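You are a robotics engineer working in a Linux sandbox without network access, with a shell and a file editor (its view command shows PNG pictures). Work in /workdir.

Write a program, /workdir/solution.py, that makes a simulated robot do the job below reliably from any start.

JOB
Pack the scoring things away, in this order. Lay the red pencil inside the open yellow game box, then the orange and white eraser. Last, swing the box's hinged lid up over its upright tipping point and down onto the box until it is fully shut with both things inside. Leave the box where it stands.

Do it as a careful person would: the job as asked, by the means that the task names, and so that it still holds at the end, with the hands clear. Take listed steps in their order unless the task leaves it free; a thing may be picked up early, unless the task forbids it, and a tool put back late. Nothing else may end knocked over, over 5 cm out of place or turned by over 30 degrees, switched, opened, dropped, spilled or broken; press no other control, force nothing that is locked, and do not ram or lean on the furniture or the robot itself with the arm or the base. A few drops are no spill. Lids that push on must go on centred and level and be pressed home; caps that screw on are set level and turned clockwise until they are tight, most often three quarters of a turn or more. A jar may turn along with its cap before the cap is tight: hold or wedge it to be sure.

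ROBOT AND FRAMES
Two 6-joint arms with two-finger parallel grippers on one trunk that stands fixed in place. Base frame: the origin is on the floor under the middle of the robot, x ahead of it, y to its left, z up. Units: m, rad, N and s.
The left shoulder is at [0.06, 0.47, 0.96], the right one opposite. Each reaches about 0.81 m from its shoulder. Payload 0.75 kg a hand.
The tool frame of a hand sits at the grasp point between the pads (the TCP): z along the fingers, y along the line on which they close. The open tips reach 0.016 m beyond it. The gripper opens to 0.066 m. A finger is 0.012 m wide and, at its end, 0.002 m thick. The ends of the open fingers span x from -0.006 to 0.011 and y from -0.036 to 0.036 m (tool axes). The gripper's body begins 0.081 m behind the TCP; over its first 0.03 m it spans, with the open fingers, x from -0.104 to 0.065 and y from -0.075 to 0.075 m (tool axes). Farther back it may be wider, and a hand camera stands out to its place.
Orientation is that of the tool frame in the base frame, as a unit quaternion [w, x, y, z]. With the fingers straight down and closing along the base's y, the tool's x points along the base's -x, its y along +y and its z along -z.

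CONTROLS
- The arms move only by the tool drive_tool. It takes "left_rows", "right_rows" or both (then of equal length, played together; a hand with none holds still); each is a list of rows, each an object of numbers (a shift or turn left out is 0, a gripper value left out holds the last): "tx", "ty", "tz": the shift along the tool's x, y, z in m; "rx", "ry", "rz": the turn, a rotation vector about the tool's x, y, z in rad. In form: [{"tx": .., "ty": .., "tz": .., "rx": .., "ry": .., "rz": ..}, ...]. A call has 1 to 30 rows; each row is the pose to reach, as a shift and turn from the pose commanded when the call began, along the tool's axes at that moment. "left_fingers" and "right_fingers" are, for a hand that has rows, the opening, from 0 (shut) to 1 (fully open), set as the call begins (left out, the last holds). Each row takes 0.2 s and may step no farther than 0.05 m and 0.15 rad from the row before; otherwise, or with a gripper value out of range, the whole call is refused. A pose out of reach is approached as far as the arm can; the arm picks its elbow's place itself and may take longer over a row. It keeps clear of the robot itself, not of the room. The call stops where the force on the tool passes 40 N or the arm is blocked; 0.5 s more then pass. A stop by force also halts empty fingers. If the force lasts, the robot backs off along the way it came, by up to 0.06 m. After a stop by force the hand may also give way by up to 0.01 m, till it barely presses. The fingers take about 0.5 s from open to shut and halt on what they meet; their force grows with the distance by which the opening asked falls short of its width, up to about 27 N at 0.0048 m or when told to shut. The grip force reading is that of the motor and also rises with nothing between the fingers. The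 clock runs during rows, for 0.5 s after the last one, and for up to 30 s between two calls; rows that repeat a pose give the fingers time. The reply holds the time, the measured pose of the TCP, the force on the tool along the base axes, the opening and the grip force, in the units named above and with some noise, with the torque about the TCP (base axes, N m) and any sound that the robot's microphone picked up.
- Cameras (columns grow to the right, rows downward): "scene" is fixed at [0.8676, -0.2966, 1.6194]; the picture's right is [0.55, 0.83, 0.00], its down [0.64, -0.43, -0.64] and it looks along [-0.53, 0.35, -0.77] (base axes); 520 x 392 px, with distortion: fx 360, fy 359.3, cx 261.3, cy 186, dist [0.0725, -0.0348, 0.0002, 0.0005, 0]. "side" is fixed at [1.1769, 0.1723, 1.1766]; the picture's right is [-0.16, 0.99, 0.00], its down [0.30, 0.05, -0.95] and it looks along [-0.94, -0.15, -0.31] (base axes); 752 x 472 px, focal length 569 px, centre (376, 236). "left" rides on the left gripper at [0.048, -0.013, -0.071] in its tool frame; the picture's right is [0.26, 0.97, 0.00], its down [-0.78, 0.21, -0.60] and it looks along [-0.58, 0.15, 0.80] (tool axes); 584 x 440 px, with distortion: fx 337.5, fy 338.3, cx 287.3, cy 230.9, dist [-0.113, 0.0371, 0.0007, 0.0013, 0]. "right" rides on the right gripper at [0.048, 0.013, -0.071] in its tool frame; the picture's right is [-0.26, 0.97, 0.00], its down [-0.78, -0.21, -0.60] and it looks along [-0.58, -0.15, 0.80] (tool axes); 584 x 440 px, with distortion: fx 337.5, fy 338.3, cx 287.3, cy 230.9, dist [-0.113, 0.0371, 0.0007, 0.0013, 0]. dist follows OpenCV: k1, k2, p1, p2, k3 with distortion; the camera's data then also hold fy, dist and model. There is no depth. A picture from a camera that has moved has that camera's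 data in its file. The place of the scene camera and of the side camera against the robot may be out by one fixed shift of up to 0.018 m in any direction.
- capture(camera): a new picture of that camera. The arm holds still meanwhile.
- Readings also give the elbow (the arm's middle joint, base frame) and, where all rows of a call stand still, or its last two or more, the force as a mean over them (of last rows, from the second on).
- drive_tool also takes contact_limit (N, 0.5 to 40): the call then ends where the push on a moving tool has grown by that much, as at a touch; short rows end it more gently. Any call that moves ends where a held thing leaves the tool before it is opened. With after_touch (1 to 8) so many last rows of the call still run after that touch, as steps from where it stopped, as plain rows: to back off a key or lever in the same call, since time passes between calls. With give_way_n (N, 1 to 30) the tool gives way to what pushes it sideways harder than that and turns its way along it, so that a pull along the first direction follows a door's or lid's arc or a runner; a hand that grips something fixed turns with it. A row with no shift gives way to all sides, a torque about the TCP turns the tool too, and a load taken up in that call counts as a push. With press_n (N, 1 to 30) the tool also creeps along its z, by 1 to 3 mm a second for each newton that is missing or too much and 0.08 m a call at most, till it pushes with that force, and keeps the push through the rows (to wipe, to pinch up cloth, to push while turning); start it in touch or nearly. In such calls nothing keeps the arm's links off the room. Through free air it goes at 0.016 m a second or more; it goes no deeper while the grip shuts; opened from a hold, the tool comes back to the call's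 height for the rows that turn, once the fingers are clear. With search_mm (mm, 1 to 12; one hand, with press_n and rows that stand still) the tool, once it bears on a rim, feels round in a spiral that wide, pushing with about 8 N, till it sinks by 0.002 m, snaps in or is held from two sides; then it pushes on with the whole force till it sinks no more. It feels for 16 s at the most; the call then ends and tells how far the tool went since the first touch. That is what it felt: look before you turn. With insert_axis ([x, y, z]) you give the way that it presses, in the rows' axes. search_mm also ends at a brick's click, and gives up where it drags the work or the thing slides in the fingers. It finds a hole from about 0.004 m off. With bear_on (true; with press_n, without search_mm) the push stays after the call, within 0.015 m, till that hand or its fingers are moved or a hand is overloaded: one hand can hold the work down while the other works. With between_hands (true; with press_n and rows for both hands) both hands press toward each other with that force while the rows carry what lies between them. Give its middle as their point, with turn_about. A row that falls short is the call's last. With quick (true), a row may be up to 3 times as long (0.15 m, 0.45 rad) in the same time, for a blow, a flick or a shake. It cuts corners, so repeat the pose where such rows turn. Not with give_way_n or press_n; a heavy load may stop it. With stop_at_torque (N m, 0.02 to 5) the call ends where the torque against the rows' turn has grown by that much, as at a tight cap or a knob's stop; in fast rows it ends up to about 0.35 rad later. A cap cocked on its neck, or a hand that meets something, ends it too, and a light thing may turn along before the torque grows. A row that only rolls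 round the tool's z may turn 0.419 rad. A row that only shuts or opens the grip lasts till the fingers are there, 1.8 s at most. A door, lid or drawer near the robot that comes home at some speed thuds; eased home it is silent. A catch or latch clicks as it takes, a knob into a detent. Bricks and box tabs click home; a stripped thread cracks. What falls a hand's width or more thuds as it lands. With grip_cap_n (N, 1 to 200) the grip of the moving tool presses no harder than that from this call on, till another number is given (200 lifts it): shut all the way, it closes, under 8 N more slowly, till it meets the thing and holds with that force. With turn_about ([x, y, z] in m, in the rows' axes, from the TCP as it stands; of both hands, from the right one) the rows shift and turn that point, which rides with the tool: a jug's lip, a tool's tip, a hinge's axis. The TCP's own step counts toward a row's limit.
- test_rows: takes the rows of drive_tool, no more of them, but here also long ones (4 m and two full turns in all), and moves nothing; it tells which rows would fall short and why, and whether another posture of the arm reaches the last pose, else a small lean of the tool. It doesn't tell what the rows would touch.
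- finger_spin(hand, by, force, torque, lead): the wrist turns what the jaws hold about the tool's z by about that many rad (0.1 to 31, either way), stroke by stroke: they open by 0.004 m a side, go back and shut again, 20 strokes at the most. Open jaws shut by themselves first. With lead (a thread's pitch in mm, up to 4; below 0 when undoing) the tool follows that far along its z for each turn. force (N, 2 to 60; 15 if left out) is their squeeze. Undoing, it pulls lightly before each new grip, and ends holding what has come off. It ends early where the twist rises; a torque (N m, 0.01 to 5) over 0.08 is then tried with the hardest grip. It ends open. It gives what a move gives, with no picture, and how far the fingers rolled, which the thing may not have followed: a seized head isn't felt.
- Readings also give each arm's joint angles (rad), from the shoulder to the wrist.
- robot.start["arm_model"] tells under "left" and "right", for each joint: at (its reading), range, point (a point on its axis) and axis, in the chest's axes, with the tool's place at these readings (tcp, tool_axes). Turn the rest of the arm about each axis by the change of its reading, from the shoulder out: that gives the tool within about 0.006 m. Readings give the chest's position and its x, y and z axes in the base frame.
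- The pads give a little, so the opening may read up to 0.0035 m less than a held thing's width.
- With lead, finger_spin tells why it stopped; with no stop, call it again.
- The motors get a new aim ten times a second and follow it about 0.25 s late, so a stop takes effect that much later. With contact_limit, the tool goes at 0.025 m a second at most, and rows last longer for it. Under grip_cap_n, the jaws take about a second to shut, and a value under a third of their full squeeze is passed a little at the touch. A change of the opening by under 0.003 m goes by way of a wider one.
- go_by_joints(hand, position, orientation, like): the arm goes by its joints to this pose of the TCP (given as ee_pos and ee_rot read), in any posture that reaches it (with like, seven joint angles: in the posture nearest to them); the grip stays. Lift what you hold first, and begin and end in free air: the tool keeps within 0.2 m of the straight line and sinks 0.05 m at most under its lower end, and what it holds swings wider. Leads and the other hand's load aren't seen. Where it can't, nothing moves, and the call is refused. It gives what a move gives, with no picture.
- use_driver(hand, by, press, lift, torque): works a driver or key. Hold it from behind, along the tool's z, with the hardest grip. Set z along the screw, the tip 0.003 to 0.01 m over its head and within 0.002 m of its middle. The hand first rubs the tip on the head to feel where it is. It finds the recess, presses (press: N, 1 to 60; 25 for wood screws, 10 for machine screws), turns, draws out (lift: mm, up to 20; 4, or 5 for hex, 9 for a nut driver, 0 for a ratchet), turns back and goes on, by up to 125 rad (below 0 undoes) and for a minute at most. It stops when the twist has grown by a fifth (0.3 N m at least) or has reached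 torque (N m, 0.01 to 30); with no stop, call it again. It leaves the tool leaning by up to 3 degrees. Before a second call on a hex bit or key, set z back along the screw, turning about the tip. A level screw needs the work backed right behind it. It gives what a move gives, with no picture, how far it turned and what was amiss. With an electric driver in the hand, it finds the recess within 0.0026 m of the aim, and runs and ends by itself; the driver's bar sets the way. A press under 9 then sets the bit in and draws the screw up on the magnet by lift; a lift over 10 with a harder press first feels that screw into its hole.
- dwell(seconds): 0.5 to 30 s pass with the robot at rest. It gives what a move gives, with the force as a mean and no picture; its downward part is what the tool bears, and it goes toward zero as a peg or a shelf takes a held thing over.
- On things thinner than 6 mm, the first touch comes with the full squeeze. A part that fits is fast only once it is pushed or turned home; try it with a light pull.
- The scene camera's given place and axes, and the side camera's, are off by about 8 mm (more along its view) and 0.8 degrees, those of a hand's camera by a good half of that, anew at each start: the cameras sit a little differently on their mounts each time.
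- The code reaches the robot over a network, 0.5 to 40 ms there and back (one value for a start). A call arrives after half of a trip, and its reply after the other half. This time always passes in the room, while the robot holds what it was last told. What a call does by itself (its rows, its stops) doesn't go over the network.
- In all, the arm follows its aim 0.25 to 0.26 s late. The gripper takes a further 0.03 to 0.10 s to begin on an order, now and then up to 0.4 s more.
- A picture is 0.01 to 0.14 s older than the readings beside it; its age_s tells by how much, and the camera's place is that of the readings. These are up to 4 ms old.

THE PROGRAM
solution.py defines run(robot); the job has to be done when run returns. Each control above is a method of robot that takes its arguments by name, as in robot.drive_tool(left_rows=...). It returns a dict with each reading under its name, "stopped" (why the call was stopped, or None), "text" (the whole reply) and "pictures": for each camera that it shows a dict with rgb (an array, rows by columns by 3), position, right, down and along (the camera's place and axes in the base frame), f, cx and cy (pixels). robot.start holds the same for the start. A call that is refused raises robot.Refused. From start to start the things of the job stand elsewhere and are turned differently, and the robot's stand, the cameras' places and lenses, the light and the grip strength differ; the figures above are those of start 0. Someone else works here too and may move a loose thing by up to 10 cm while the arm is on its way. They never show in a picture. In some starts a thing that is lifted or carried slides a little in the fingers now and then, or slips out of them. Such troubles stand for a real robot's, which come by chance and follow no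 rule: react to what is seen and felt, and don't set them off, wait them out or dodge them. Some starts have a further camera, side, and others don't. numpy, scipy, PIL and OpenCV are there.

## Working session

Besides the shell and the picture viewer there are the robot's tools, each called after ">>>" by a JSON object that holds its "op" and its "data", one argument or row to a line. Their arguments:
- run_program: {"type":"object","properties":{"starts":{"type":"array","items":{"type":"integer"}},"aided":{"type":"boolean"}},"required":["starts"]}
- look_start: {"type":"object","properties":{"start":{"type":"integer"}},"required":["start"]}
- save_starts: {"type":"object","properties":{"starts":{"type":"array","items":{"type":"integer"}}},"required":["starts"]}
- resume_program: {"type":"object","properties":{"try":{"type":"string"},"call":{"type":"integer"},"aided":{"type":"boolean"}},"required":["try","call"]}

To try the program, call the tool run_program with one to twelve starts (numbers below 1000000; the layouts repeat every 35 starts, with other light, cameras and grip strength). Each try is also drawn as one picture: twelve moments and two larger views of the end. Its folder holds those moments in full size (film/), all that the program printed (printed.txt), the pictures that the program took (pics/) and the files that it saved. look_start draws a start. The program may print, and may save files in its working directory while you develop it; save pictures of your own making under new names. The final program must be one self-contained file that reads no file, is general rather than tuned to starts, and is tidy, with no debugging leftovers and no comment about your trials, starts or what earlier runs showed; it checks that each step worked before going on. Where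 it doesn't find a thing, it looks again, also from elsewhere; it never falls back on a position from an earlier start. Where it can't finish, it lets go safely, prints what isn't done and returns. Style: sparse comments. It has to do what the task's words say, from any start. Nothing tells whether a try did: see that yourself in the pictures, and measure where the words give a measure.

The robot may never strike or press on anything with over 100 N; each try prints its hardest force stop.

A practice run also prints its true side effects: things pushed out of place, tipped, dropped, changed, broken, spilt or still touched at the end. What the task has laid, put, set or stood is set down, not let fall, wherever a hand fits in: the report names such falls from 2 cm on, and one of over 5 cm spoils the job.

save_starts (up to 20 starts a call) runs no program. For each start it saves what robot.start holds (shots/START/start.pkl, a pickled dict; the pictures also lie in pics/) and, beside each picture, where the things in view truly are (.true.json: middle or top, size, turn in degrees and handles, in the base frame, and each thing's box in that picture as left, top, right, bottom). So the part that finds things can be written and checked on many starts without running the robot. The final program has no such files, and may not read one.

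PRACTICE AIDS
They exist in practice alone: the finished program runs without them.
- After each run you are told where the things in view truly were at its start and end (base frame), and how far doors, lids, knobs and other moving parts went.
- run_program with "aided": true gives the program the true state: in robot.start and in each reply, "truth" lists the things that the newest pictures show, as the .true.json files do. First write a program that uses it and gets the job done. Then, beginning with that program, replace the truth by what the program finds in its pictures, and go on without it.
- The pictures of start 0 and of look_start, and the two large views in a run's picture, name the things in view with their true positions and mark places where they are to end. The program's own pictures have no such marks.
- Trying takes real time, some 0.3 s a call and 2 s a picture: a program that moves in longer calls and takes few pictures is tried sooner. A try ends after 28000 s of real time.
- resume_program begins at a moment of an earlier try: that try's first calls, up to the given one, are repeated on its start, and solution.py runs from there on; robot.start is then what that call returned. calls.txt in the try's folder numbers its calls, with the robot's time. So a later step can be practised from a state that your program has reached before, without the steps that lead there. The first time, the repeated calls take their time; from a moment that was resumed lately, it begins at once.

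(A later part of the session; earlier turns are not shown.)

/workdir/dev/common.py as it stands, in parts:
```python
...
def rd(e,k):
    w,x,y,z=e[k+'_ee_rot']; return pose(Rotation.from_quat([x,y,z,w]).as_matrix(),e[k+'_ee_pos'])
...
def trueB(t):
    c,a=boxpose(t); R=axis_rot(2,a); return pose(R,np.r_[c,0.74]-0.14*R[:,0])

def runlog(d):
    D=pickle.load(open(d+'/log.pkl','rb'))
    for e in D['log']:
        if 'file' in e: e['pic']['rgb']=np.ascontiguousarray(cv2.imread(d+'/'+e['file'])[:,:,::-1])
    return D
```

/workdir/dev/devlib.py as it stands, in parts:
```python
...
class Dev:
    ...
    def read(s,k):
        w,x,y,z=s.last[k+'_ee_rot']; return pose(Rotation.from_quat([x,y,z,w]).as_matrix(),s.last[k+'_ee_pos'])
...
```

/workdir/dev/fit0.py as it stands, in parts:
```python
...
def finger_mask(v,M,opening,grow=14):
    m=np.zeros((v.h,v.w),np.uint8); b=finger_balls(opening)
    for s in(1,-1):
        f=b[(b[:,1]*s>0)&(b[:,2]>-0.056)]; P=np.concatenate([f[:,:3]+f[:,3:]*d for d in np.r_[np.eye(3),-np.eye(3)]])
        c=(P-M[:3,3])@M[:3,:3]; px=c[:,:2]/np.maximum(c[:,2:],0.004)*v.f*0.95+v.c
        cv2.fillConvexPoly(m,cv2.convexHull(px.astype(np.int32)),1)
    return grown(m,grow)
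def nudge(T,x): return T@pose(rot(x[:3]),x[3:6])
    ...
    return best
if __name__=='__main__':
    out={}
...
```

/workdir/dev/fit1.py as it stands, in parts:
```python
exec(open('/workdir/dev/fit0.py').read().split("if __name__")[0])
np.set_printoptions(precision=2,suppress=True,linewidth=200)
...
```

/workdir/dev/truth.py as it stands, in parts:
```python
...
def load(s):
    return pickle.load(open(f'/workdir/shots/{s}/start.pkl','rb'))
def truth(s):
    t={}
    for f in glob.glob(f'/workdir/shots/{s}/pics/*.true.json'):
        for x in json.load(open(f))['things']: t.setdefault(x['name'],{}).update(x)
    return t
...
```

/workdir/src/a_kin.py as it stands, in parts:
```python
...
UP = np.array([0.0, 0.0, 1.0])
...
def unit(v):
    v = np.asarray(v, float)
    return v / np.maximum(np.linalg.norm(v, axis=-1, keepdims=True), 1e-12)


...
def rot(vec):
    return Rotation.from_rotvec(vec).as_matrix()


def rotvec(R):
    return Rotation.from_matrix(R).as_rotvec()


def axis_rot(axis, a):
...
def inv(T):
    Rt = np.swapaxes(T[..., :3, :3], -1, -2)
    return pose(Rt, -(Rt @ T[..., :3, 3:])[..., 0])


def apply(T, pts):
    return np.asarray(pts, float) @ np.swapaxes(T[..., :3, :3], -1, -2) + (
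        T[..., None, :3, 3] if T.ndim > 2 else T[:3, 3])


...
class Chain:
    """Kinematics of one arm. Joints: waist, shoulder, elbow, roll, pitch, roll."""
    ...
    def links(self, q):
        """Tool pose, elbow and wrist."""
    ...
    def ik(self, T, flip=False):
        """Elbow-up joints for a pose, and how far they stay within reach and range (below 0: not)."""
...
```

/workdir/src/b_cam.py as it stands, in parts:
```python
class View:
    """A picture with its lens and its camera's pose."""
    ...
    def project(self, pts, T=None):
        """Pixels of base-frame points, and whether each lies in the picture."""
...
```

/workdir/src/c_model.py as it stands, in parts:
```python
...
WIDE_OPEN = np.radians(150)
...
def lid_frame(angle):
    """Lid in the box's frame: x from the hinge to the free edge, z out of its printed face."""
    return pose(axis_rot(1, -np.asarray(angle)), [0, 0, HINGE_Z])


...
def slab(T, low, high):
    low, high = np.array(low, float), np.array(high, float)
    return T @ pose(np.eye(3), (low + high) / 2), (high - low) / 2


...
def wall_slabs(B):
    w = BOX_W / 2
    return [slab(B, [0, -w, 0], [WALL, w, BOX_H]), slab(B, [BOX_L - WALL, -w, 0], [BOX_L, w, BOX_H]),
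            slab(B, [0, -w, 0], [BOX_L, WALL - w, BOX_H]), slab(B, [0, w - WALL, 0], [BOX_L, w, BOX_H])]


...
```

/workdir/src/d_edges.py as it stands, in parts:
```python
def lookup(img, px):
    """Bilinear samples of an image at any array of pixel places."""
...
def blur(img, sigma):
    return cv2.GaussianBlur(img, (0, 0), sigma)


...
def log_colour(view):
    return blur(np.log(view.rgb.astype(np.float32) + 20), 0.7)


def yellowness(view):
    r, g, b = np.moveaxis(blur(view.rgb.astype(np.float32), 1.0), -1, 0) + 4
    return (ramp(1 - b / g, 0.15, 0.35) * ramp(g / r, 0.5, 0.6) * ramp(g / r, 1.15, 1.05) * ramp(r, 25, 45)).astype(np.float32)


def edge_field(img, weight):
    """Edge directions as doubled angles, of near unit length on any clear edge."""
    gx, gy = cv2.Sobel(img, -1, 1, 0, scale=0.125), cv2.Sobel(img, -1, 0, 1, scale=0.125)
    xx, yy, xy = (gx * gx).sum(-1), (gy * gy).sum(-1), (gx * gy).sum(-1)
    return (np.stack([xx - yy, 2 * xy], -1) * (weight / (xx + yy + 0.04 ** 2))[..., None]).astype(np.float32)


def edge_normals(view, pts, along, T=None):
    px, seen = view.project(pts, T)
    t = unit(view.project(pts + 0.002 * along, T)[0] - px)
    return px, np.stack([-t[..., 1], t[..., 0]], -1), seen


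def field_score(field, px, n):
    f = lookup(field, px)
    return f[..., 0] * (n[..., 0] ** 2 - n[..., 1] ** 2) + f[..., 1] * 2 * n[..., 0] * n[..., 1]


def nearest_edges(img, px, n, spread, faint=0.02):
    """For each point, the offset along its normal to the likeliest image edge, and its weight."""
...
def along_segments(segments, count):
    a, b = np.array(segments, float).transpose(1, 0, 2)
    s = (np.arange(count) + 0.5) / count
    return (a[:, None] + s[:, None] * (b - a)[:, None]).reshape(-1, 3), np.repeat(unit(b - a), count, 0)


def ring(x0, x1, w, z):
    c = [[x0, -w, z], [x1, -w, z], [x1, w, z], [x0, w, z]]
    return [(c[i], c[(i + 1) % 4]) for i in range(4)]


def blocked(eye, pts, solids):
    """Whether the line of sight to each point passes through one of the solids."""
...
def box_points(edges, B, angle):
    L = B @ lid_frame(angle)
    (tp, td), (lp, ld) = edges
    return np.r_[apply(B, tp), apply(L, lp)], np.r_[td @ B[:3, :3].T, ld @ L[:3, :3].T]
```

>>> {"op": "run_program", "data": {
  "starts": [0,12,14,16,23,26],
  "aided": true
}}

```text
start 0: the program ran to its end; ended at 238 s after 103 calls; force stops 0; side effects: none; picture: runs/007_start0/film.png
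truly, at the start (base frame, m): pencil middle [0.521, -0.299, 0.744], turned -90.0 degrees; game box top [0.475, -0.082, 0.743], turned 87.0 degrees; eraser middle [0.543, 0.094, 0.746], turned -127.0 degrees; game box lid middle [0.209, -0.066, 0.85], turned to 150.0 degrees (shut 0.0, open 150.0)
truly, at the end (base frame, m): pencil middle [0.521, -0.299, 0.744], turned -90.0 degrees; game box top [0.475, -0.082, 0.743], turned 87.0 degrees; eraser middle [0.543, 0.094, 0.746], turned -127.0 degrees; game box lid middle [0.209, -0.066, 0.85], turned to 150.0 degrees (shut 0.0, open 150.0); yellow-backed silver whale card middle [0.403, -0.596, 0.746]; yellow-backed red crane card middle [0.403, -0.598, 0.745]; yellow-backed golden moth card middle [0.401, -0.597, 0.744]; yellow-backed speckled hen card middle [0.402, -0.6, 0.744]; yellow-backed night moth card middle [0.4, -0.597, 0.743]; yellow-backed turtle card middle [0.396, -0.601, 0.741]; yellow-backed purple crab card middle [0.394, -0.599, 0.74]; yellow-backed starfish card middle [0.407, -0.603, 0.742]; yellow-backed dark blue hen card middle [0.406, -0.604, 0.741]; blue-backed grey heron card middle [0.408, -0.694, 0.744]; blue-backed golden carp card middle [0.405, -0.702, 0.746]; blue-backed green snail card middle [0.406, -0.692, 0.742]
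truly, parts that move: game box lid turns from 0 (shut) to 150 (open) degrees: 150 at the start, 150 to 150 on the way, 150 at the end
left 16 True
right 16 True

start 12: the program ran to its end; ended at 228 s after 103 calls; force stops 0; side effects: none; picture: runs/007_start12/film.png
truly, at the start (base frame, m): pencil middle [0.49, -0.222, 0.744], turned 48.0 degrees; game box top [0.405, 0.051, 0.743], turned -123.0 degrees; eraser middle [0.443, 0.269, 0.746], turned -141.0 degrees; game box lid middle [0.629, -0.092, 0.85], turned to 150.0 degrees (shut 0.0, open 150.0); game box middle [0.405, 0.051, 0.758], turned -123.0 degrees
truly, at the end (base frame, m): pencil middle [0.49, -0.222, 0.744], turned 48.0 degrees; game box top [0.405, 0.051, 0.743], turned -123.0 degrees; eraser middle [0.443, 0.269, 0.746], turned -141.0 degrees; game box lid middle [0.629, -0.092, 0.85], turned to 150.0 degrees (shut 0.0, open 150.0); blue-backed golden carp card middle [0.354, -0.552, 0.746]; blue-backed green carp card middle [0.357, -0.548, 0.745]; blue-backed grey heron card middle [0.357, -0.544, 0.744]; blue-backed green snail card middle [0.355, -0.542, 0.742]; blue-backed blue whale card middle [0.352, -0.543, 0.741]; yellow-backed silver whale card middle [0.353, -0.447, 0.746]; yellow-backed starfish card middle [0.356, -0.453, 0.742]; yellow-backed turtle card middle [0.345, -0.451, 0.741]
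truly, parts that move: game box lid turns from 0 (shut) to 150 (open) degrees: 150 at the start, 150 to 150 on the way, 150 at the end; dial turns from 0 (shut) to 355 (open) degrees: 0 at the start, 0 to 0 on the way, 0 at the end
left 16 True
right 16 True

start 14: the program ran to its end; ended at 265 s after 107 calls; force stops 0; side effects: none; picture: runs/007_start14/film.png
truly, at the start (base frame, m): pencil middle [0.452, -0.217, 0.744], turned 131.0 degrees; game box top [0.359, 0.068, 0.743], turned -177.0 degrees; eraser middle [0.457, 0.282, 0.746], turned -95.0 degrees; game box lid middle [0.374, -0.198, 0.85], turned to 150.0 degrees (shut 0.0, open 150.0); game box middle [0.359, 0.068, 0.758], turned -177.0 degrees
truly, at the end (base frame, m): pencil middle [0.452, -0.217, 0.744], turned 131.0 degrees; game box top [0.359, 0.068, 0.743], turned -177.0 degrees; eraser middle [0.457, 0.282, 0.746], turned -95.0 degrees; game box lid middle [0.374, -0.198, 0.85], turned to 150.0 degrees (shut 0.0, open 150.0); yellow-backed silver whale card middle [0.353, -0.547, 0.746]; yellow-backed golden moth card middle [0.35, -0.547, 0.744]; yellow-backed speckled hen card middle [0.351, -0.55, 0.744]; yellow-backed starfish card middle [0.356, -0.553, 0.742]; yellow-backed turtle card middle [0.345, -0.551, 0.741]; blue-backed golden carp card middle [0.354, -0.652, 0.746]; blue-backed green carp card middle [0.357, -0.648, 0.745]; blue-backed grey heron card middle [0.357, -0.644, 0.744]; blue-backed golden pheasant card middle [0.357, -0.653, 0.745]; blue-backed green snail card middle [0.355, -0.642, 0.742]; blue-backed brown snail card middle [0.357, -0.656, 0.744]; blue-backed yellow fish card middle [0.353, -0.659, 0.742]
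truly, parts that move: game box lid turns from 0 (shut) to 150 (open) degrees: 150 at the start, 150 to 150 on the way, 150 at the end
left 16 True
right 16 True

start 16: the program ran to its end; ended at 277 s after 115 calls; force stops 0; side effects: none; picture: runs/007_start16/film.png
truly, at the start (base frame, m): pencil middle [0.426, -0.299, 0.744], turned 154.0 degrees; game box top [0.433, -0.019, 0.743], turned 20.0 degrees; eraser middle [0.428, 0.221, 0.746], turned -156.0 degrees; game box lid middle [0.344, 0.232, 0.85], turned to 150.0 degrees (shut 0.0, open 150.0); game box middle [0.433, -0.019, 0.758], turned 20.0 degrees
truly, at the end (base frame, m): pencil middle [0.426, -0.299, 0.744], turned 154.0 degrees; game box top [0.433, -0.019, 0.743], turned 20.0 degrees; eraser middle [0.428, 0.221, 0.746], turned -156.0 degrees; game box lid middle [0.344, 0.232, 0.85], turned to 150.0 degrees (shut 0.0, open 150.0); yellow-backed silver whale card middle [0.403, -0.696, 0.746]; yellow-backed golden moth card middle [0.401, -0.697, 0.744]; yellow-backed red crane card middle [0.403, -0.698, 0.745]; yellow-backed night moth card middle [0.4, -0.697, 0.743]; yellow-backed speckled hen card middle [0.402, -0.7, 0.744]; yellow-backed sand crab card middle [0.398, -0.699, 0.742]; yellow-backed turtle card middle [0.396, -0.701, 0.741]; yellow-backed purple crab card middle [0.394, -0.699, 0.74]; yellow-backed starfish card middle [0.407, -0.703, 0.742]
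truly, parts that move: game box lid turns from 0 (shut) to 150 (open) degrees: 150 at the start, 150 to 150 on the way, 150 at the end
left 16 True
right 16 True

start 23: the program ran to its end; ended at 277 s after 113 calls; force stops 0; side effects: none; picture: runs/007_start23/film.png
truly, at the start (base frame, m): pencil middle [0.455, -0.224, 0.744], turned 133.0 degrees; game box top [0.475, 0.077, 0.743], turned 90.0 degrees; eraser middle [0.429, 0.304, 0.746], turned -97.0 degrees; game box lid middle [0.209, 0.078, 0.85], turned to 150.0 degrees (shut 0.0, open 150.0)
truly, at the end (base frame, m): pencil middle [0.455, -0.224, 0.744], turned 133.0 degrees; game box top [0.475, 0.077, 0.743], turned 90.0 degrees; eraser middle [0.429, 0.304, 0.746], turned -97.0 degrees; game box lid middle [0.209, 0.078, 0.85], turned to 150.0 degrees (shut 0.0, open 150.0); yellow-backed silver whale card middle [0.353, -0.546, 0.746]; yellow-backed starfish card middle [0.357, -0.553, 0.742]; blue-backed golden carp card middle [0.355, -0.652, 0.746]; blue-backed green carp card middle [0.358, -0.648, 0.745]; blue-backed grey heron card middle [0.358, -0.644, 0.744]; blue-backed golden pheasant card middle [0.357, -0.653, 0.745]; blue-backed green snail card middle [0.356, -0.642, 0.742]; blue-backed blue whale card middle [0.353, -0.643, 0.741]; blue-backed brown snail card middle [0.358, -0.656, 0.744]; blue-backed red beetle card middle [0.356, -0.657, 0.743]; blue-backed yellow fish card middle [0.354, -0.659, 0.742]
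truly, parts that move: game box lid turns from 0 (shut) to 150 (open) degrees: 150 at the start, 150 to 150 on the way, 150 at the end
left 16 True
right 16 True

start 26: the program ran to its end; ended at 230 s after 106 calls; force stops 0; side effects: none; picture: runs/007_start26/film.png
truly, at the start (base frame, m): pencil middle [0.426, -0.289, 0.744], turned -134.0 degrees; game box top [0.455, -0.04, 0.743], turned 49.0 degrees; eraser middle [0.475, 0.201, 0.746], turned 73.0 degrees; game box lid middle [0.253, 0.133, 0.85], turned to 150.0 degrees (shut 0.0, open 150.0)
truly, at the end (base frame, m): pencil middle [0.426, -0.289, 0.744], turned -134.0 degrees; game box top [0.455, -0.04, 0.743], turned 49.0 degrees; eraser middle [0.475, 0.201, 0.746], turned 73.0 degrees; game box lid middle [0.253, 0.133, 0.85], turned to 150.0 degrees (shut 0.0, open 150.0); yellow-backed silver whale card middle [0.353, -0.546, 0.746]; yellow-backed golden moth card middle [0.351, -0.547, 0.744]; yellow-backed speckled hen card middle [0.352, -0.55, 0.744]; yellow-backed sand crab card middle [0.348, -0.549, 0.742]; yellow-backed starfish card middle [0.357, -0.553, 0.742]; yellow-backed turtle card middle [0.346, -0.551, 0.741]; yellow-backed dark blue hen card middle [0.356, -0.554, 0.741]; yellow-backed purple crab card middle [0.344, -0.549, 0.74]; blue-backed golden carp card middle [0.355, -0.652, 0.746]; blue-backed green carp card middle [0.358, -0.648, 0.745]; blue-backed grey heron card middle [0.358, -0.644, 0.744]; blue-backed golden pheasant card middle [0.357, -0.653, 0.745]
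truly, parts that move: game box lid turns from 0 (shut) to 150 (open) degrees: 150 at the start, 150 to 150 on the way, 150 at the end
left 16 True
right 16 True
```

```bash
cd /workdir; cat > dev/fit2.py <<'E'
exec(open('/workdir/dev/fit0.py').read().split("if __name__")[0])
def box_edges(count):
    w=0.1
    tray=ring(0,0.28,w,0.0347)+ring(0,0.28,w,0)+ring(0.0023,0.2777,w-0.0023,0.0047)
    lid=ring(0,0.2855,0.1005,-0.0005)[:3]+[([0.2805,-0.09,-0.0145],[0.2805,0.09,-0.0145])]
    return along_segments(tray,count),along_segments(lid,count)
def fit_cam(v,B,mask,ang=WIDE_OPEN):
    img=log_colour(v); Y=yellowness(v); F=edge_field(img,cv2.dilate(Y,np.ones((5,5)))*~mask)
    P,Dn=box_points(box_edges(32),B,ang); sol=wall_slabs(B)+[slab(B@lid_frame(ang),[0.003,-0.098,-0.0003],[0.28,0.098,0.0004])]
    Pv=P+0.003*unit(v.T[:3,3]-P)
    vis=~blocked(v.T[:3,3],Pv,sol); P0,D0=P[vis][::2],Dn[vis][::2]
    Fb=blur(F,3); g=np.radians(np.arange(-7,7.1,0.7)); R=np.array([[a,b,c] for a in g for b in g for c in np.radians([-4,-2,0,2,4])])
    px,n,_=edge_normals(v,P0,D0); c=((P0-v.T[:3,3])@v.T[:3,:3]); keep=c[:,2]>0.6*np.linalg.norm(c,axis=1); c=c[keep]; n=n[keep]
    px,ok=v.project(c@rot(R),np.eye(4)); sc=(field_score(Fb,px,n)*ok).sum(1); best=None; mf=mask.astype(np.float32)
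    for _ in range(4):
        i=sc.argmax(); x=np.r_[R[i],0,0,0]; sc[np.linalg.norm((R-R[i])[:,:2],axis=1)<0.03]=-1e9
        sig=np.r_[[0.06]*3,[0.012]*3]
        for spread in(8,6,5,4,3,3,2,2,1.5,1.5,1.2,1.2):
            T=nudge(v.T,x); px,n,ok=edge_normals(v,P,Dn,T); ok&=~blocked(T[:3,3],Pv,sol); ok&=lookup(mf,px)<0.5
            px,n,Q=px[ok],n[ok],P[ok]; d,w=nearest_edges(img,px,n,spread)
            J=np.stack([((v.project(Q,nudge(v.T,x+1e-5*e))[0]-px)*n).sum(1)/1e-5 for e in np.eye(6)],1)
            H=J.T@(J*w[:,None])/spread**2; x=x+np.linalg.solve(H+np.diag(sig**-2),J.T@(w*d)/spread**2-x/sig**2)
        s=w.sum()-0.3*len(w)
        if best is None or s>best[0]: best=(s,x,w.mean(),H,np.flatnonzero(ok),px+n*d[:,None],n,w)
    return best
if __name__=='__main__':
  for s in map(int,sys.argv[1:]):
    D=runlog(f'runs/007_start{s}'); B=trueB(truth(s)); out=[]
    for i,e in enumerate(D['log'][:-1]):
        if e['tag']=='fingers': continue
        v=View(e['pic']); k=e['cam']; M=inv(rd(e,k))@v.T; mask=finger_mask(v,M,0.066,20)
        r=fit_cam(v,B,mask); c=Chain(D['start'],k)
        out.append(dict(k=k,i=i,C=v.T,x=r[1],w=r[2],H=r[3],n=len(r[7]),T=rd(e,k),q=c.ik(rd(e,k))[0],cmd=e['cmd'][k],B=B,tag=e['tag']))
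    print(s,np.round([o['w'] for o in out],2)); pickle.dump(out,open(f'dev/cal{s}.pkl','wb'))
E
export OMP_NUM_THREADS=1 OPENBLAS_NUM_THREADS=1; time (python3 dev/fit2.py 0 12 14 & python3 dev/fit2.py 16 23 26; wait)
cat > dev/t5.py <<'E'
exec(open('/workdir/dev/fit0.py').read().split("if __name__")[0])
np.set_printoptions(precision=1,suppress=True,linewidth=200)
for s in (0,14):
    O=pickle.load(open(f'dev/cal{s}.pkl','rb'))
    for o in O[:19]:
        M=inv(o['T'])@o['C']; Tt=nudge(o['C'],o['x'])@inv(M); sd=np.sqrt(np.diag(np.linalg.inv(o['H']+np.eye(6))))
        E=inv(o['T'])@Tt
        print(s,o['tag'][:3],o['q'],'w: dp',(Tt[:3,3]-o['T'][:3,3])*1e3,'dR',np.degrees(rotvec(Tt[:3,:3]@o['T'][:3,:3].T)),'tool: dp',E[:3,3]*1e3,'dR',np.degrees(rotvec(E[:3,:3])),'sd',np.degrees(sd[:3].max()).round(2),(sd[3:].max()*1e3).round(1))
E
python3 dev/t5.py
```

```text
0 [0.63 0.79 0.79 0.8  0.71 0.69 0.82 0.83 0.78 0.82 0.83 0.84 0.87 0.74
 0.84 0.75 0.77 0.84 0.77 0.84 0.84 0.81 0.87 0.86 0.86 0.86 0.81 0.65
 0.86 0.8  0.87 0.85 0.82 0.87 0.78 0.79 0.79]
12 [0.81 0.76 0.85 0.84 0.87 0.84 0.79 0.81 0.83 0.79 0.77 0.79 0.74 0.87
 0.83 0.85 0.88 0.83 0.87 0.87 0.81 0.76 0.92 0.85 0.77 0.84 0.85 0.87
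 0.69 0.76 0.8  0.73 0.85 0.81 0.86 0.77 0.85]
14 [0.78 0.82 0.86 0.86 0.86 0.82 0.76 0.7  0.82 0.8  0.85 0.83 0.71 0.78
 0.85 0.78 0.85 0.85 0.82 0.87 0.85 0.86 0.87 0.84 0.71 0.82 0.9  0.84
 0.84 0.79 0.77 0.9  0.8  0.79 0.83 0.89]
16 [0.66 0.71 0.74 0.72 0.67 0.65 0.74 0.66 0.85 0.68 0.6  0.58 0.61 0.73
 0.76 0.79 0.78 0.78 0.78 0.7  0.73 0.84 0.73 0.58 0.71 0.77 0.54 0.73
 0.76 0.68 0.67 0.7  0.73 0.69 0.6  0.81 0.83 0.62]
23 [0.75 0.7  0.8  0.76 0.83 0.82 0.87 0.69 0.88 0.79 0.69 0.79 0.82 0.83
 0.66 0.8  0.86 0.8  0.86 0.77 0.81 0.81 0.83 0.86 0.79 0.78 0.79 0.82
 0.89 0.85 0.87 0.84 0.86 0.9  0.85 0.79 0.85 0.81]
26 [0.83 0.88 0.88 0.81 0.84 0.62 0.79 0.86 0.85 0.62 0.79 0.79 0.78 0.76
 0.84 0.79 0.84 0.86 0.77 0.7  0.63 0.76 0.77 0.88 0.69 0.85 0.57 0.79
 0.8  0.82 0.78 0.85 0.76 0.87 0.7  0.71 0.8  0.82]
0 big [-1.   0.6  1.4 -0.3  0.7 -1.6] w: dp [3.2 0.7 8.8] dR [-1.7 -0.1 -0.8] tool: dp [ 0.1 -4.9 -8. ] dR [1.  1.4 0.7] sd 0.44 1.9
0 big [-0.6  0.   2.2 -0.6  0.3  2.2] w: dp [ 5.6 14.3 12.8] dR [ 0.4 -1.1  0.1] tool: dp [ 13.    5.6 -14.2] dR [-0.6  0.8  0.6] sd 0.21 1.7
0 big [-1.   0.8  0.9 -0.   1.2  1.5] w: dp [2.9 1.9 4.7] dR [-1.5  0.6 -2.1] tool: dp [ 3.4  0.8 -4.7] dR [-0.9 -1.7  1.8] sd 0.38 1.6
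0 big [-0.8  0.3  1.3 -0.5  1.5 -0.4] w: dp [-4.3  3.2 10.8] dR [-2.2  0.3 -2. ] tool: dp [ 6.8 -3.  -9.6] dR [1.8 0.5 2.3] sd 0.16 1.4
0 big [-1.1  0.9  1.   0.1  0.9 -0.7] w: dp [-2.7  4.7  2.4] dR [-0.6  1.  -1.4] tool: dp [ 3.4  2.3 -4.3] dR [1.4 0.8 0.9] sd 0.28 1.4
0 big [-0.9  0.6  1.3 -0.1  0.6 -2.5] w: dp [-2.9 -6.6  6.8] dR [ 0.  -1.5 -0.8] tool: dp [ 9.2  2.2 -2.8] dR [0.8 0.5 1.4] sd 0.3 1.6
0 big [-0.8  0.9  0.7 -0.3  1.2 -2.8] w: dp [-1.9 -5.2 12.8] dR [-1.4 -1.2 -2.1] tool: dp [ 8.2  6.3 -9.3] dR [-0.4  1.3  2.5] sd 0.46 2.2
0 big [-0.7  0.7  1.1 -0.4  1.3  1.2] w: dp [3.9 5.9 7.5] dR [-1.8 -0.3 -1.4] tool: dp [ 3.3  2.1 -9.6] dR [-0.  -1.5  1.6] sd 0.2 1.3
0 big [-1.3  1.   0.7  0.6  1.6  0.8] w: dp [-0.2  3.7  2.7] dR [ 0.7  2.2 -2. ] tool: dp [ 4.2 -1.3 -1.5] dR [ 1.1 -1.2  2.6] sd 0.11 0.6
0 big [-0.7  0.6  1.1 -0.7  1.4 -0.4] w: dp [-4.3  3.6 11.4] dR [-2.4 -0.6 -1.2] tool: dp [ 7.6 -4.1 -9.3] dR [1.8 0.1 2.1] sd 0.19 1.2
0 sma [-0.6  0.5  1.1 -0.7  1.4 -0.3] w: dp [-5.4  3.4 13.4] dR [-1.9 -0.9 -1.4] tool: dp [  7.2  -7.  -10.9] dR [ 1.5 -0.   2.1] sd 0.23 1.9
0 big [-1.   0.6  1.3 -0.1  0.9 -2.5] w: dp [-1.   0.4 10. ] dR [-1.8  0.6 -1.3] tool: dp [ 3.7 -0.7 -9.4] dR [-0.9  2.1  0.7] sd 0.43 2.0
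0 big [-1.1  0.5  1.1  0.3  1.3  1.8] w: dp [-2.3 -1.4  7. ] dR [ 0.1  0.6 -2.3] tool: dp [ 0.1  1.8 -7.3] dR [-0.6 -0.9  2.1] sd 0.37 2.1
0 big [-1.   0.8  1.  -0.2  1.4  0.1] w: dp [-1.2  4.3  5.4] dR [-1.9  1.4 -2. ] tool: dp [ 4.6  0.  -5.3] dR [ 2.1 -0.5  2.2] sd 0.23 1.0
0 big [-0.9  0.5  1.4  0.1  0.9  1.3] w: dp [1.1 5.8 6.1] dR [-0.7 -0.2 -1.2] tool: dp [ 5.3 -0.1 -6.7] dR [-0.6 -0.9  1. ] sd 0.16 1.0
0 big [-1.1  0.7  1.1 -0.2  1.  -2.6] w: dp [-3.6 -0.5  9.6] dR [-2.3 -0.  -1.6] tool: dp [ 4.   3.4 -8.8] dR [-0.7  2.3  1.4] sd 0.29 1.3
0 sma [-1.1  0.7  1.1 -0.2  1.  -2.7] w: dp [-5.2 -6.6 10.5] dR [-0.5 -0.7 -2.3] tool: dp [ 9.7  6.3 -6.7] dR [-0.4  0.5  2.4] sd 0.29 1.4
0 big [-1.3  0.8  0.8  0.4  1.5  0.4] w: dp [-1.   5.5  3.1] dR [ 0.4  2.  -2.1] tool: dp [ 5.8 -0.6 -2.7] dR [ 1.7 -0.9  2.3] sd 0.18 0.9
0 big [0.9 0.7 1.2 0.2 1.6 0.3] w: dp [-4.5  5.   0.7] dR [2.9 0.9 0.2] tool: dp [1.6 6.5 0.7] dR [-2.6 -0.5 -1.4] sd 0.44 1.9
14 big [-0.8  1.   0.7 -0.8  1.5 -1. ] w: dp [-4.2 10.8  6.9] dR [2.2 0.1 0.9] tool: dp [ 5.5  9.8 -7.4] dR [-0.9 -1.1 -1.9] sd 0.4 1.7
14 big [-0.7  0.7  1.1 -0.6  1.2 -2.5] w: dp [1.5 2.8 4.9] dR [1.6 3.2 1. ] tool: dp [ 1.  -0.5 -5.7] dR [-1.3 -2.  -2.9] sd 0.15 0.9
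14 big [-1.2  0.4  1.9  0.   0.4 -0.7] w: dp [0.3 8.8 0.1] dR [1.6 1.2 2.5] tool: dp [ 3.1  7.2 -3.9] dR [-1.9  1.1 -2.4] sd 0.2 0.9
14 big [-1.5  0.6  1.5  1.   1.   2.8] w: dp [1.8 2.4 4.5] dR [-0.8  0.   2.5] tool: dp [-1.8 -4.7 -2. ] dR [ 0.5 -1.4 -2.2] sd 0.14 0.8
14 big [-1.3  0.5  1.6  0.9  1.   0.9] w: dp [6.4 4.  9.2] dR [-1.1 -0.7  2. ] tool: dp [11.8 -0.1 -2. ] dR [ 0.4  0.9 -2.2] sd 0.37 1.7
14 big [-1.5  0.8  1.1  0.9  1.5  1.9] w: dp [ 3.5 -2.2  7.6] dR [-0.8 -1.   2.5] tool: dp [ 8.  -2.  -2.6] dR [ 1.5 -0.  -2.3] sd 0.29 1.4
14 big [-0.5  0.7  1.2 -0.7  1.3 -1.7] w: dp [ 0.3 -2.6 11.5] dR [ 3.   2.4 -0.3] tool: dp [ 8.8  0.9 -7.8] dR [-2.4 -2.3 -1.9] sd 0.34 2.1
14 big [-1.8  0.3  1.8  0.9  0.9 -2.5] w: dp [-2.2  8.5  9.1] dR [-0.3  0.5  2.8] tool: dp [ -4.7   2.7 -11.4] dR [-1.1 -1.1 -2.4] sd 0.18 1.3
14 big [-1.3  0.8  1.2  0.3  1.2 -0.3] w: dp [3.  6.4 3.8] dR [ 1.4 -1.6  3.5] tool: dp [ 3.9  6.5 -2.6] dR [-2.5  1.4 -2.9] sd 0.33 1.3
14 big [-1.1  0.   1.6 -0.2  0.8 -1.9] w: dp [2.3 2.1 6.1] dR [2.6 3.1 1.4] tool: dp [-0.3 -3.7 -5.8] dR [-3.1 -1.3 -2.7] sd 0.19 1.5
14 sma [-1.   0.   1.7 -0.3  0.9 -1.9] w: dp [2.7 3.5 6.8] dR [2.1 3.3 1.5] tool: dp [-1.2 -3.3 -7.4] dR [-2.9 -1.  -2.8] sd 0.24 1.8
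14 big [-0.8  0.8  1.2 -0.9  0.9 -1.6] w: dp [-8.9  3.  -5.7] dR [1.7 2.6 0.3] tool: dp [-4.6  9.   4.3] dR [-1.9 -0.8 -2.4] sd 0.82 3.2
14 big [-0.7 -0.3  2.3 -0.2  0.8  0.8] w: dp [0.3 7.7 3.7] dR [1.4 1.3 2.4] tool: dp [ 5.4  2.5 -6.1] dR [-0.1  1.9 -2.4] sd 0.14 1.1
14 big [-0.9  0.5  1.4 -0.1  0.8  2.8] w: dp [2.5 3.2 6.3] dR [0.8 1.8 2.1] tool: dp [ 2.9 -2.8 -6.3] dR [ 0.6 -1.5 -2.4] sd 0.29 1.5
14 big [-1.4  0.7  1.3  0.6  1.  -1.9] w: dp [0.2 5.8 4.8] dR [0.2 0.2 3.1] tool: dp [-3.8  4.1 -5. ] dR [-1.7 -0.7 -2.5] sd 0.21 1.0
14 big [-1.   0.6  1.6 -0.4  0.4 -1.9] w: dp [-1.7  4.   1.9] dR [0.9 3.1 0.5] tool: dp [-1.7  1.6 -4.1] dR [-2.6 -0.5 -2. ] sd 0.78 3.1
14 big [-0.5  0.1  1.8 -0.9  1.4 -0.1] w: dp [1.2 8.3 5.4] dR [2.4 2.9 0. ] tool: dp [ 2.8  1.9 -9.3] dR [-1.4  1.9 -2.9] sd 0.18 1.3
14 big [ 1.2  0.6  1.3 -0.1  1.   2.5] w: dp [-2.7 -6.2  1.1] dR [ 1.9  0.  -1.9] tool: dp [-5.1 -3.9 -2.5] dR [-0.7  1.3  2.2] sd 0.45 1.9
14 big [ 1.4  0.2  1.9 -0.8  1.1 -0.9] w: dp [-5.2  0.7 -2.8] dR [ 2.3  1.5 -1.9] tool: dp [-5.6  1.6 -1.4] dR [-0.2 -1.6  2.9] sd 0.21 1.2
real	0m18.316s
user	0m33.334s
sys	0m1.462s
```

```bash
cd /workdir; cat > dev/t6.py <<'E'
exec(open('/workdir/dev/fit0.py').read().split("if __name__")[0])
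np.set_printoptions(precision=1,suppress=True,linewidth=220)
def axes(c,q):
    T,el,wr=c.links(q); yaw=axis_rot(2,q[0]); fore=yaw@axis_rot(1,q[1]+q[2]-np.pi/2)
    return T,np.array([UP,yaw[:,1],yaw[:,1],fore[:,0],(fore@axis_rot(0,q[3]))[:,1],T[:3,2]]),np.array([c.shoulder,c.shoulder,el,wr,wr,wr])
def load_t(c,q):
    T,A,P=axes(c,q); _,el,wr=c.links(q)
    ms=[(0.8,c.shoulder+0.7*(el-c.shoulder),1),(0.75,el+0.6*(wr-el),2),(0.8,apply(T,[-0.012,0,-0.11]),5)]
    return np.array([sum(m*9.81*np.cross(p-P[j],-UP)@A[j] for m,p,last in ms if j<=last) for j in range(6)])
def twist(C,a,p):  # unit turn about axis a through p -> camera-frame nudge
    return np.r_[C[:3,:3].T@a,C[:3,:3].T@np.cross(a,C[:3,3]-p)]
def blocks(c,o,prev):
    T,A,P=axes(c,o['q']); C=o['C']; J=np.stack([twist(C,a,p) for a,p in zip(A,P)],1); tau=load_t(c,o['q'])
    qc=c.ik(o['cmd'])[0]; sg=np.sign(qc-prev) if prev is not None else np.zeros(6)
    b={}
    b['off']=(J,[0.03]*6); b['mount']=(np.eye(6),[0.006]*3+[0.003]*3)
    b['box']=(np.stack([twist(C,UP,o['B'][:3,3])]+[np.r_[0,0,0,C[:3,:3].T@e] for e in np.eye(3)],1),[0.003,0.0005,0.0005,0.001])
    b['base']=(np.stack([twist(C,e,c.shoulder) for e in np.eye(3)]+[np.r_[0,0,0,C[:3,:3].T@e] for e in np.eye(3)],1),[0.01]*3+[0.005]*3)
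    b['flex']=(J*tau,[1e-6,0.005,0.01,0.03,0.03,0.1])
    b['gsign']=(J*np.tanh(tau/np.array([1,.1,.1,.03,.03,.01])),[1e-6,1e-6,1e-6,0.01,0.01,0.01])
    b['dir']=(J*sg,[0.005]*6)
    b['len']=(np.stack([np.r_[0,0,0,C[:3,:3].T@e] for e in (unit(P[2]-P[1]),A[3],A[5])],1),[0.003]*3)
    b['scale']=(J*(o['q']-[0,0.5,1.3,0,1.2,0]),[0.01]*6)
    b['harm']=(np.c_[J*np.sin(o['q']),J*np.cos(o['q'])],[0.01]*12)
    b['toolrot']=(np.stack([twist(C,e,T[:3,3]) for e in T[:3,:3].T],1),[0.03]*3)
    b['worldrot']=(np.stack([twist(C,e,T[:3,3]) for e in np.eye(3)],1),[0.03]*3)
    return b
S=[]
for s in (0,12,14,16,23,26):
    O=pickle.load(open(f'dev/cal{s}.pkl','rb')); st=load(s)
    for k in('left','right'):
        c=Chain(st,k); prev=None; L=[]
        for o in O:
            if o['k']!=k: continue
            o['b']=blocks(c,o,prev); prev=c.ik(o['cmd'])[0]; o['tau']=load_t(c,o['q'])
            o['cov']=np.linalg.inv(o['H']+np.eye(6))*1.0+np.diag([0.001]*3+[0.0003]*3)**2
            if o['w']>0.6: L.append(o)
        S.append((s,k,L))
def fit(names,show=False):
    tot=0; R=[];ll=0
    for s,k,L in S:
        A=np.concatenate([np.concatenate([o['b'][n][0] for n in names],1) for o in L]); sg=np.concatenate([L[0]['b'][n][1] for n in names]); y=np.concatenate([o['x'] for o in L])
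        from scipy.linalg import block_diag
        N=block_diag(*[o['cov'] for o in L]); K=A*sg**2@A.T+N; al=np.linalg.solve(K,y); th=sg**2*(A.T@al); ll+=y@al+np.linalg.slogdet(K)[1]
        Ki=np.linalg.inv(K)
        for i,o in enumerate(L):
            sl=slice(6*i,6*i+6); r=np.linalg.solve(Ki[sl,sl],al[sl]); p=apply(inv(o['C']),o['T'][:3,3])
            if np.trace(o['cov'][3:,3:])<0.002**2: R.append(np.r_[np.degrees(r[:3]),1e3*o['C'][:3,:3]@(r[3:]+np.cross(r[:3],p))])
        if show:
            i=0;out=f'{s} {k[0]}'
            for n in names: m=len(L[0]['b'][n][1]); out+=f' {n}{(th[i:i+m]*1e3).round().astype(int)}'; i+=m
            print(out)
    print(names,'nll',round(ll/2),'LOO rms',np.sqrt(np.mean(np.square(R),0)).round(2).tolist())
if __name__=='__main__':
  base=['off','mount','box']
  fit(base,True)
  for n in ('base','flex','gsign','dir','len','scale','harm','toolrot','worldrot'): fit(base+[n])
  fit(base+['base','flex','gsign','dir','len','scale','harm','toolrot','worldrot'])
E
python3 dev/t6.py
```

```text
0 l off[ 11  -7   7 -37 -13  54] mount[ 8  3  4  2 -1 -4] box[ 4 -1  2  1]
0 r off[  3   2  -4  16 -20 -38] mount[ 3  4  1  2 -1 -1] box[-10  -2  -3   0]
12 l off[  1   1  -2 -13 -15  13] mount[ 3 -4 -2  3  0 -6] box[ 2 -1  1  1]
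12 r off[  6   8  -7 -21  -3  16] mount[-8 -4 -2 -1  1 -2] box[1 0 0 1]
14 l off[  4  12  -8  12  29 -53] mount[-3 10  4  1  2 -7] box[-10   1  -2   4]
14 r off[ -2  -6   2  15 -12  38] mount[-7  4  5  0  3  1] box[ 2 -1 -2 -1]
16 l off[  2  14 -25   4  26  32] mount[-8 -3 -4  6  3 -6] box[-7 -2  2  4]
16 r off[  9 -32  20  16 -47  43] mount[-6 -4  4  2 -1 -2] box[-3 -3 -5 -8]
23 l off[-27   7  -2  66 -14  14] mount[-13   6   6   6  -2   3] box[7 0 0 3]
23 r off[-1 -3  7  7  1 18] mount[ 2 10  7  6 -4  0] box[0 0 0 2]
26 l off[-9  0  2 79 64 23] mount[ 1  6  4  0  0 -4] box[-7  4 -6 -1]
26 r off[-27   8 -24  92  23   8] mount[ 9 -1  1  2  0 -1] box[ 1 -3 -5  3]
['off', 'mount', 'box'] nll 6684 LOO rms [0.69, 0.58, 0.29, 3.45, 3.02, 2.97]
['off', 'mount', 'box', 'base'] nll 5824 LOO rms [0.74, 0.54, 0.3, 3.37, 3.01, 3.14]
['off', 'mount', 'box', 'flex'] nll 5053 LOO rms [0.71, 0.61, 0.32, 3.34, 3.01, 2.93]
['off', 'mount', 'box', 'gsign'] nll 6576 LOO rms [0.71, 0.57, 0.32, 3.46, 3.08, 2.96]
['off', 'mount', 'box', 'dir'] nll 5892 LOO rms [0.68, 0.59, 0.33, 3.45, 2.97, 3.1]
['off', 'mount', 'box', 'len'] nll 5875 LOO rms [0.67, 0.57, 0.28, 3.38, 3.18, 2.95]
['off', 'mount', 'box', 'scale'] nll 4520 LOO rms [0.7, 0.6, 0.34, 3.34, 3.21, 2.67]
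['off', 'mount', 'box', 'harm'] nll 3281 LOO rms [0.67, 0.62, 0.34, 3.41, 3.35, 2.82]
['off', 'mount', 'box', 'toolrot'] nll 6708 LOO rms [0.69, 0.58, 0.29, 3.45, 3.02, 2.97]
['off', 'mount', 'box', 'worldrot'] nll 5603 LOO rms [0.76, 0.52, 0.32, 3.33, 2.8, 2.93]
['off', 'mount', 'box', 'base', 'flex', 'gsign', 'dir', 'len', 'scale', 'harm', 'toolrot', 'worldrot'] nll 282 LOO rms [0.75, 0.64, 0.45, 3.52, 4.13, 3.07]
```

```bash
cd /workdir; ls; ls src dev runs; wc -l src/*.py dev/*.py
```

```text
dev
pics
runs
shots
solution.py
src
start0
dev:
cal0.pkl
cal12.pkl
cal14.pkl
cal16.pkl
cal23.pkl
cal26.pkl
common.py
devlib.py
e1.py
e2.py
e3.py
f0.png
f14.png
f16.png
f4.png
fit0.pkl
fit0.py
fit1.pkl
fit1.py
fit2.py
hand_ov.py
lay.png
lay.py
m0.png
m1.png
m2.png
mont.py
summ.py
t1.py
t2.py
t3.py
t4.py
t5.py
t6.py
t_kin.py
truth.py
z.png

runs:
003_start0
004_start0
007_start0
007_start12
007_start14
007_start16
007_start23
007_start26

src:
a_kin.py
b_cam.py
c_model.py
d_edges.py
  115 src/a_kin.py
   39 src/b_cam.py
   60 src/c_model.py
  105 src/d_edges.py
   32 dev/common.py
   48 dev/devlib.py
   21 dev/e1.py
   25 dev/e2.py
   36 dev/e3.py
   41 dev/fit0.py
   35 dev/fit1.py
   34 dev/fit2.py
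   37 dev/hand_ov.py
   24 dev/lay.py
   12 dev/mont.py
   13 dev/summ.py
    7 dev/t1.py
    8 dev/t2.py
   21 dev/t3.py
   15 dev/t4.py
    8 dev/t5.py
   58 dev/t6.py
   11 dev/t_kin.py
   14 dev/truth.py
  819 total
```

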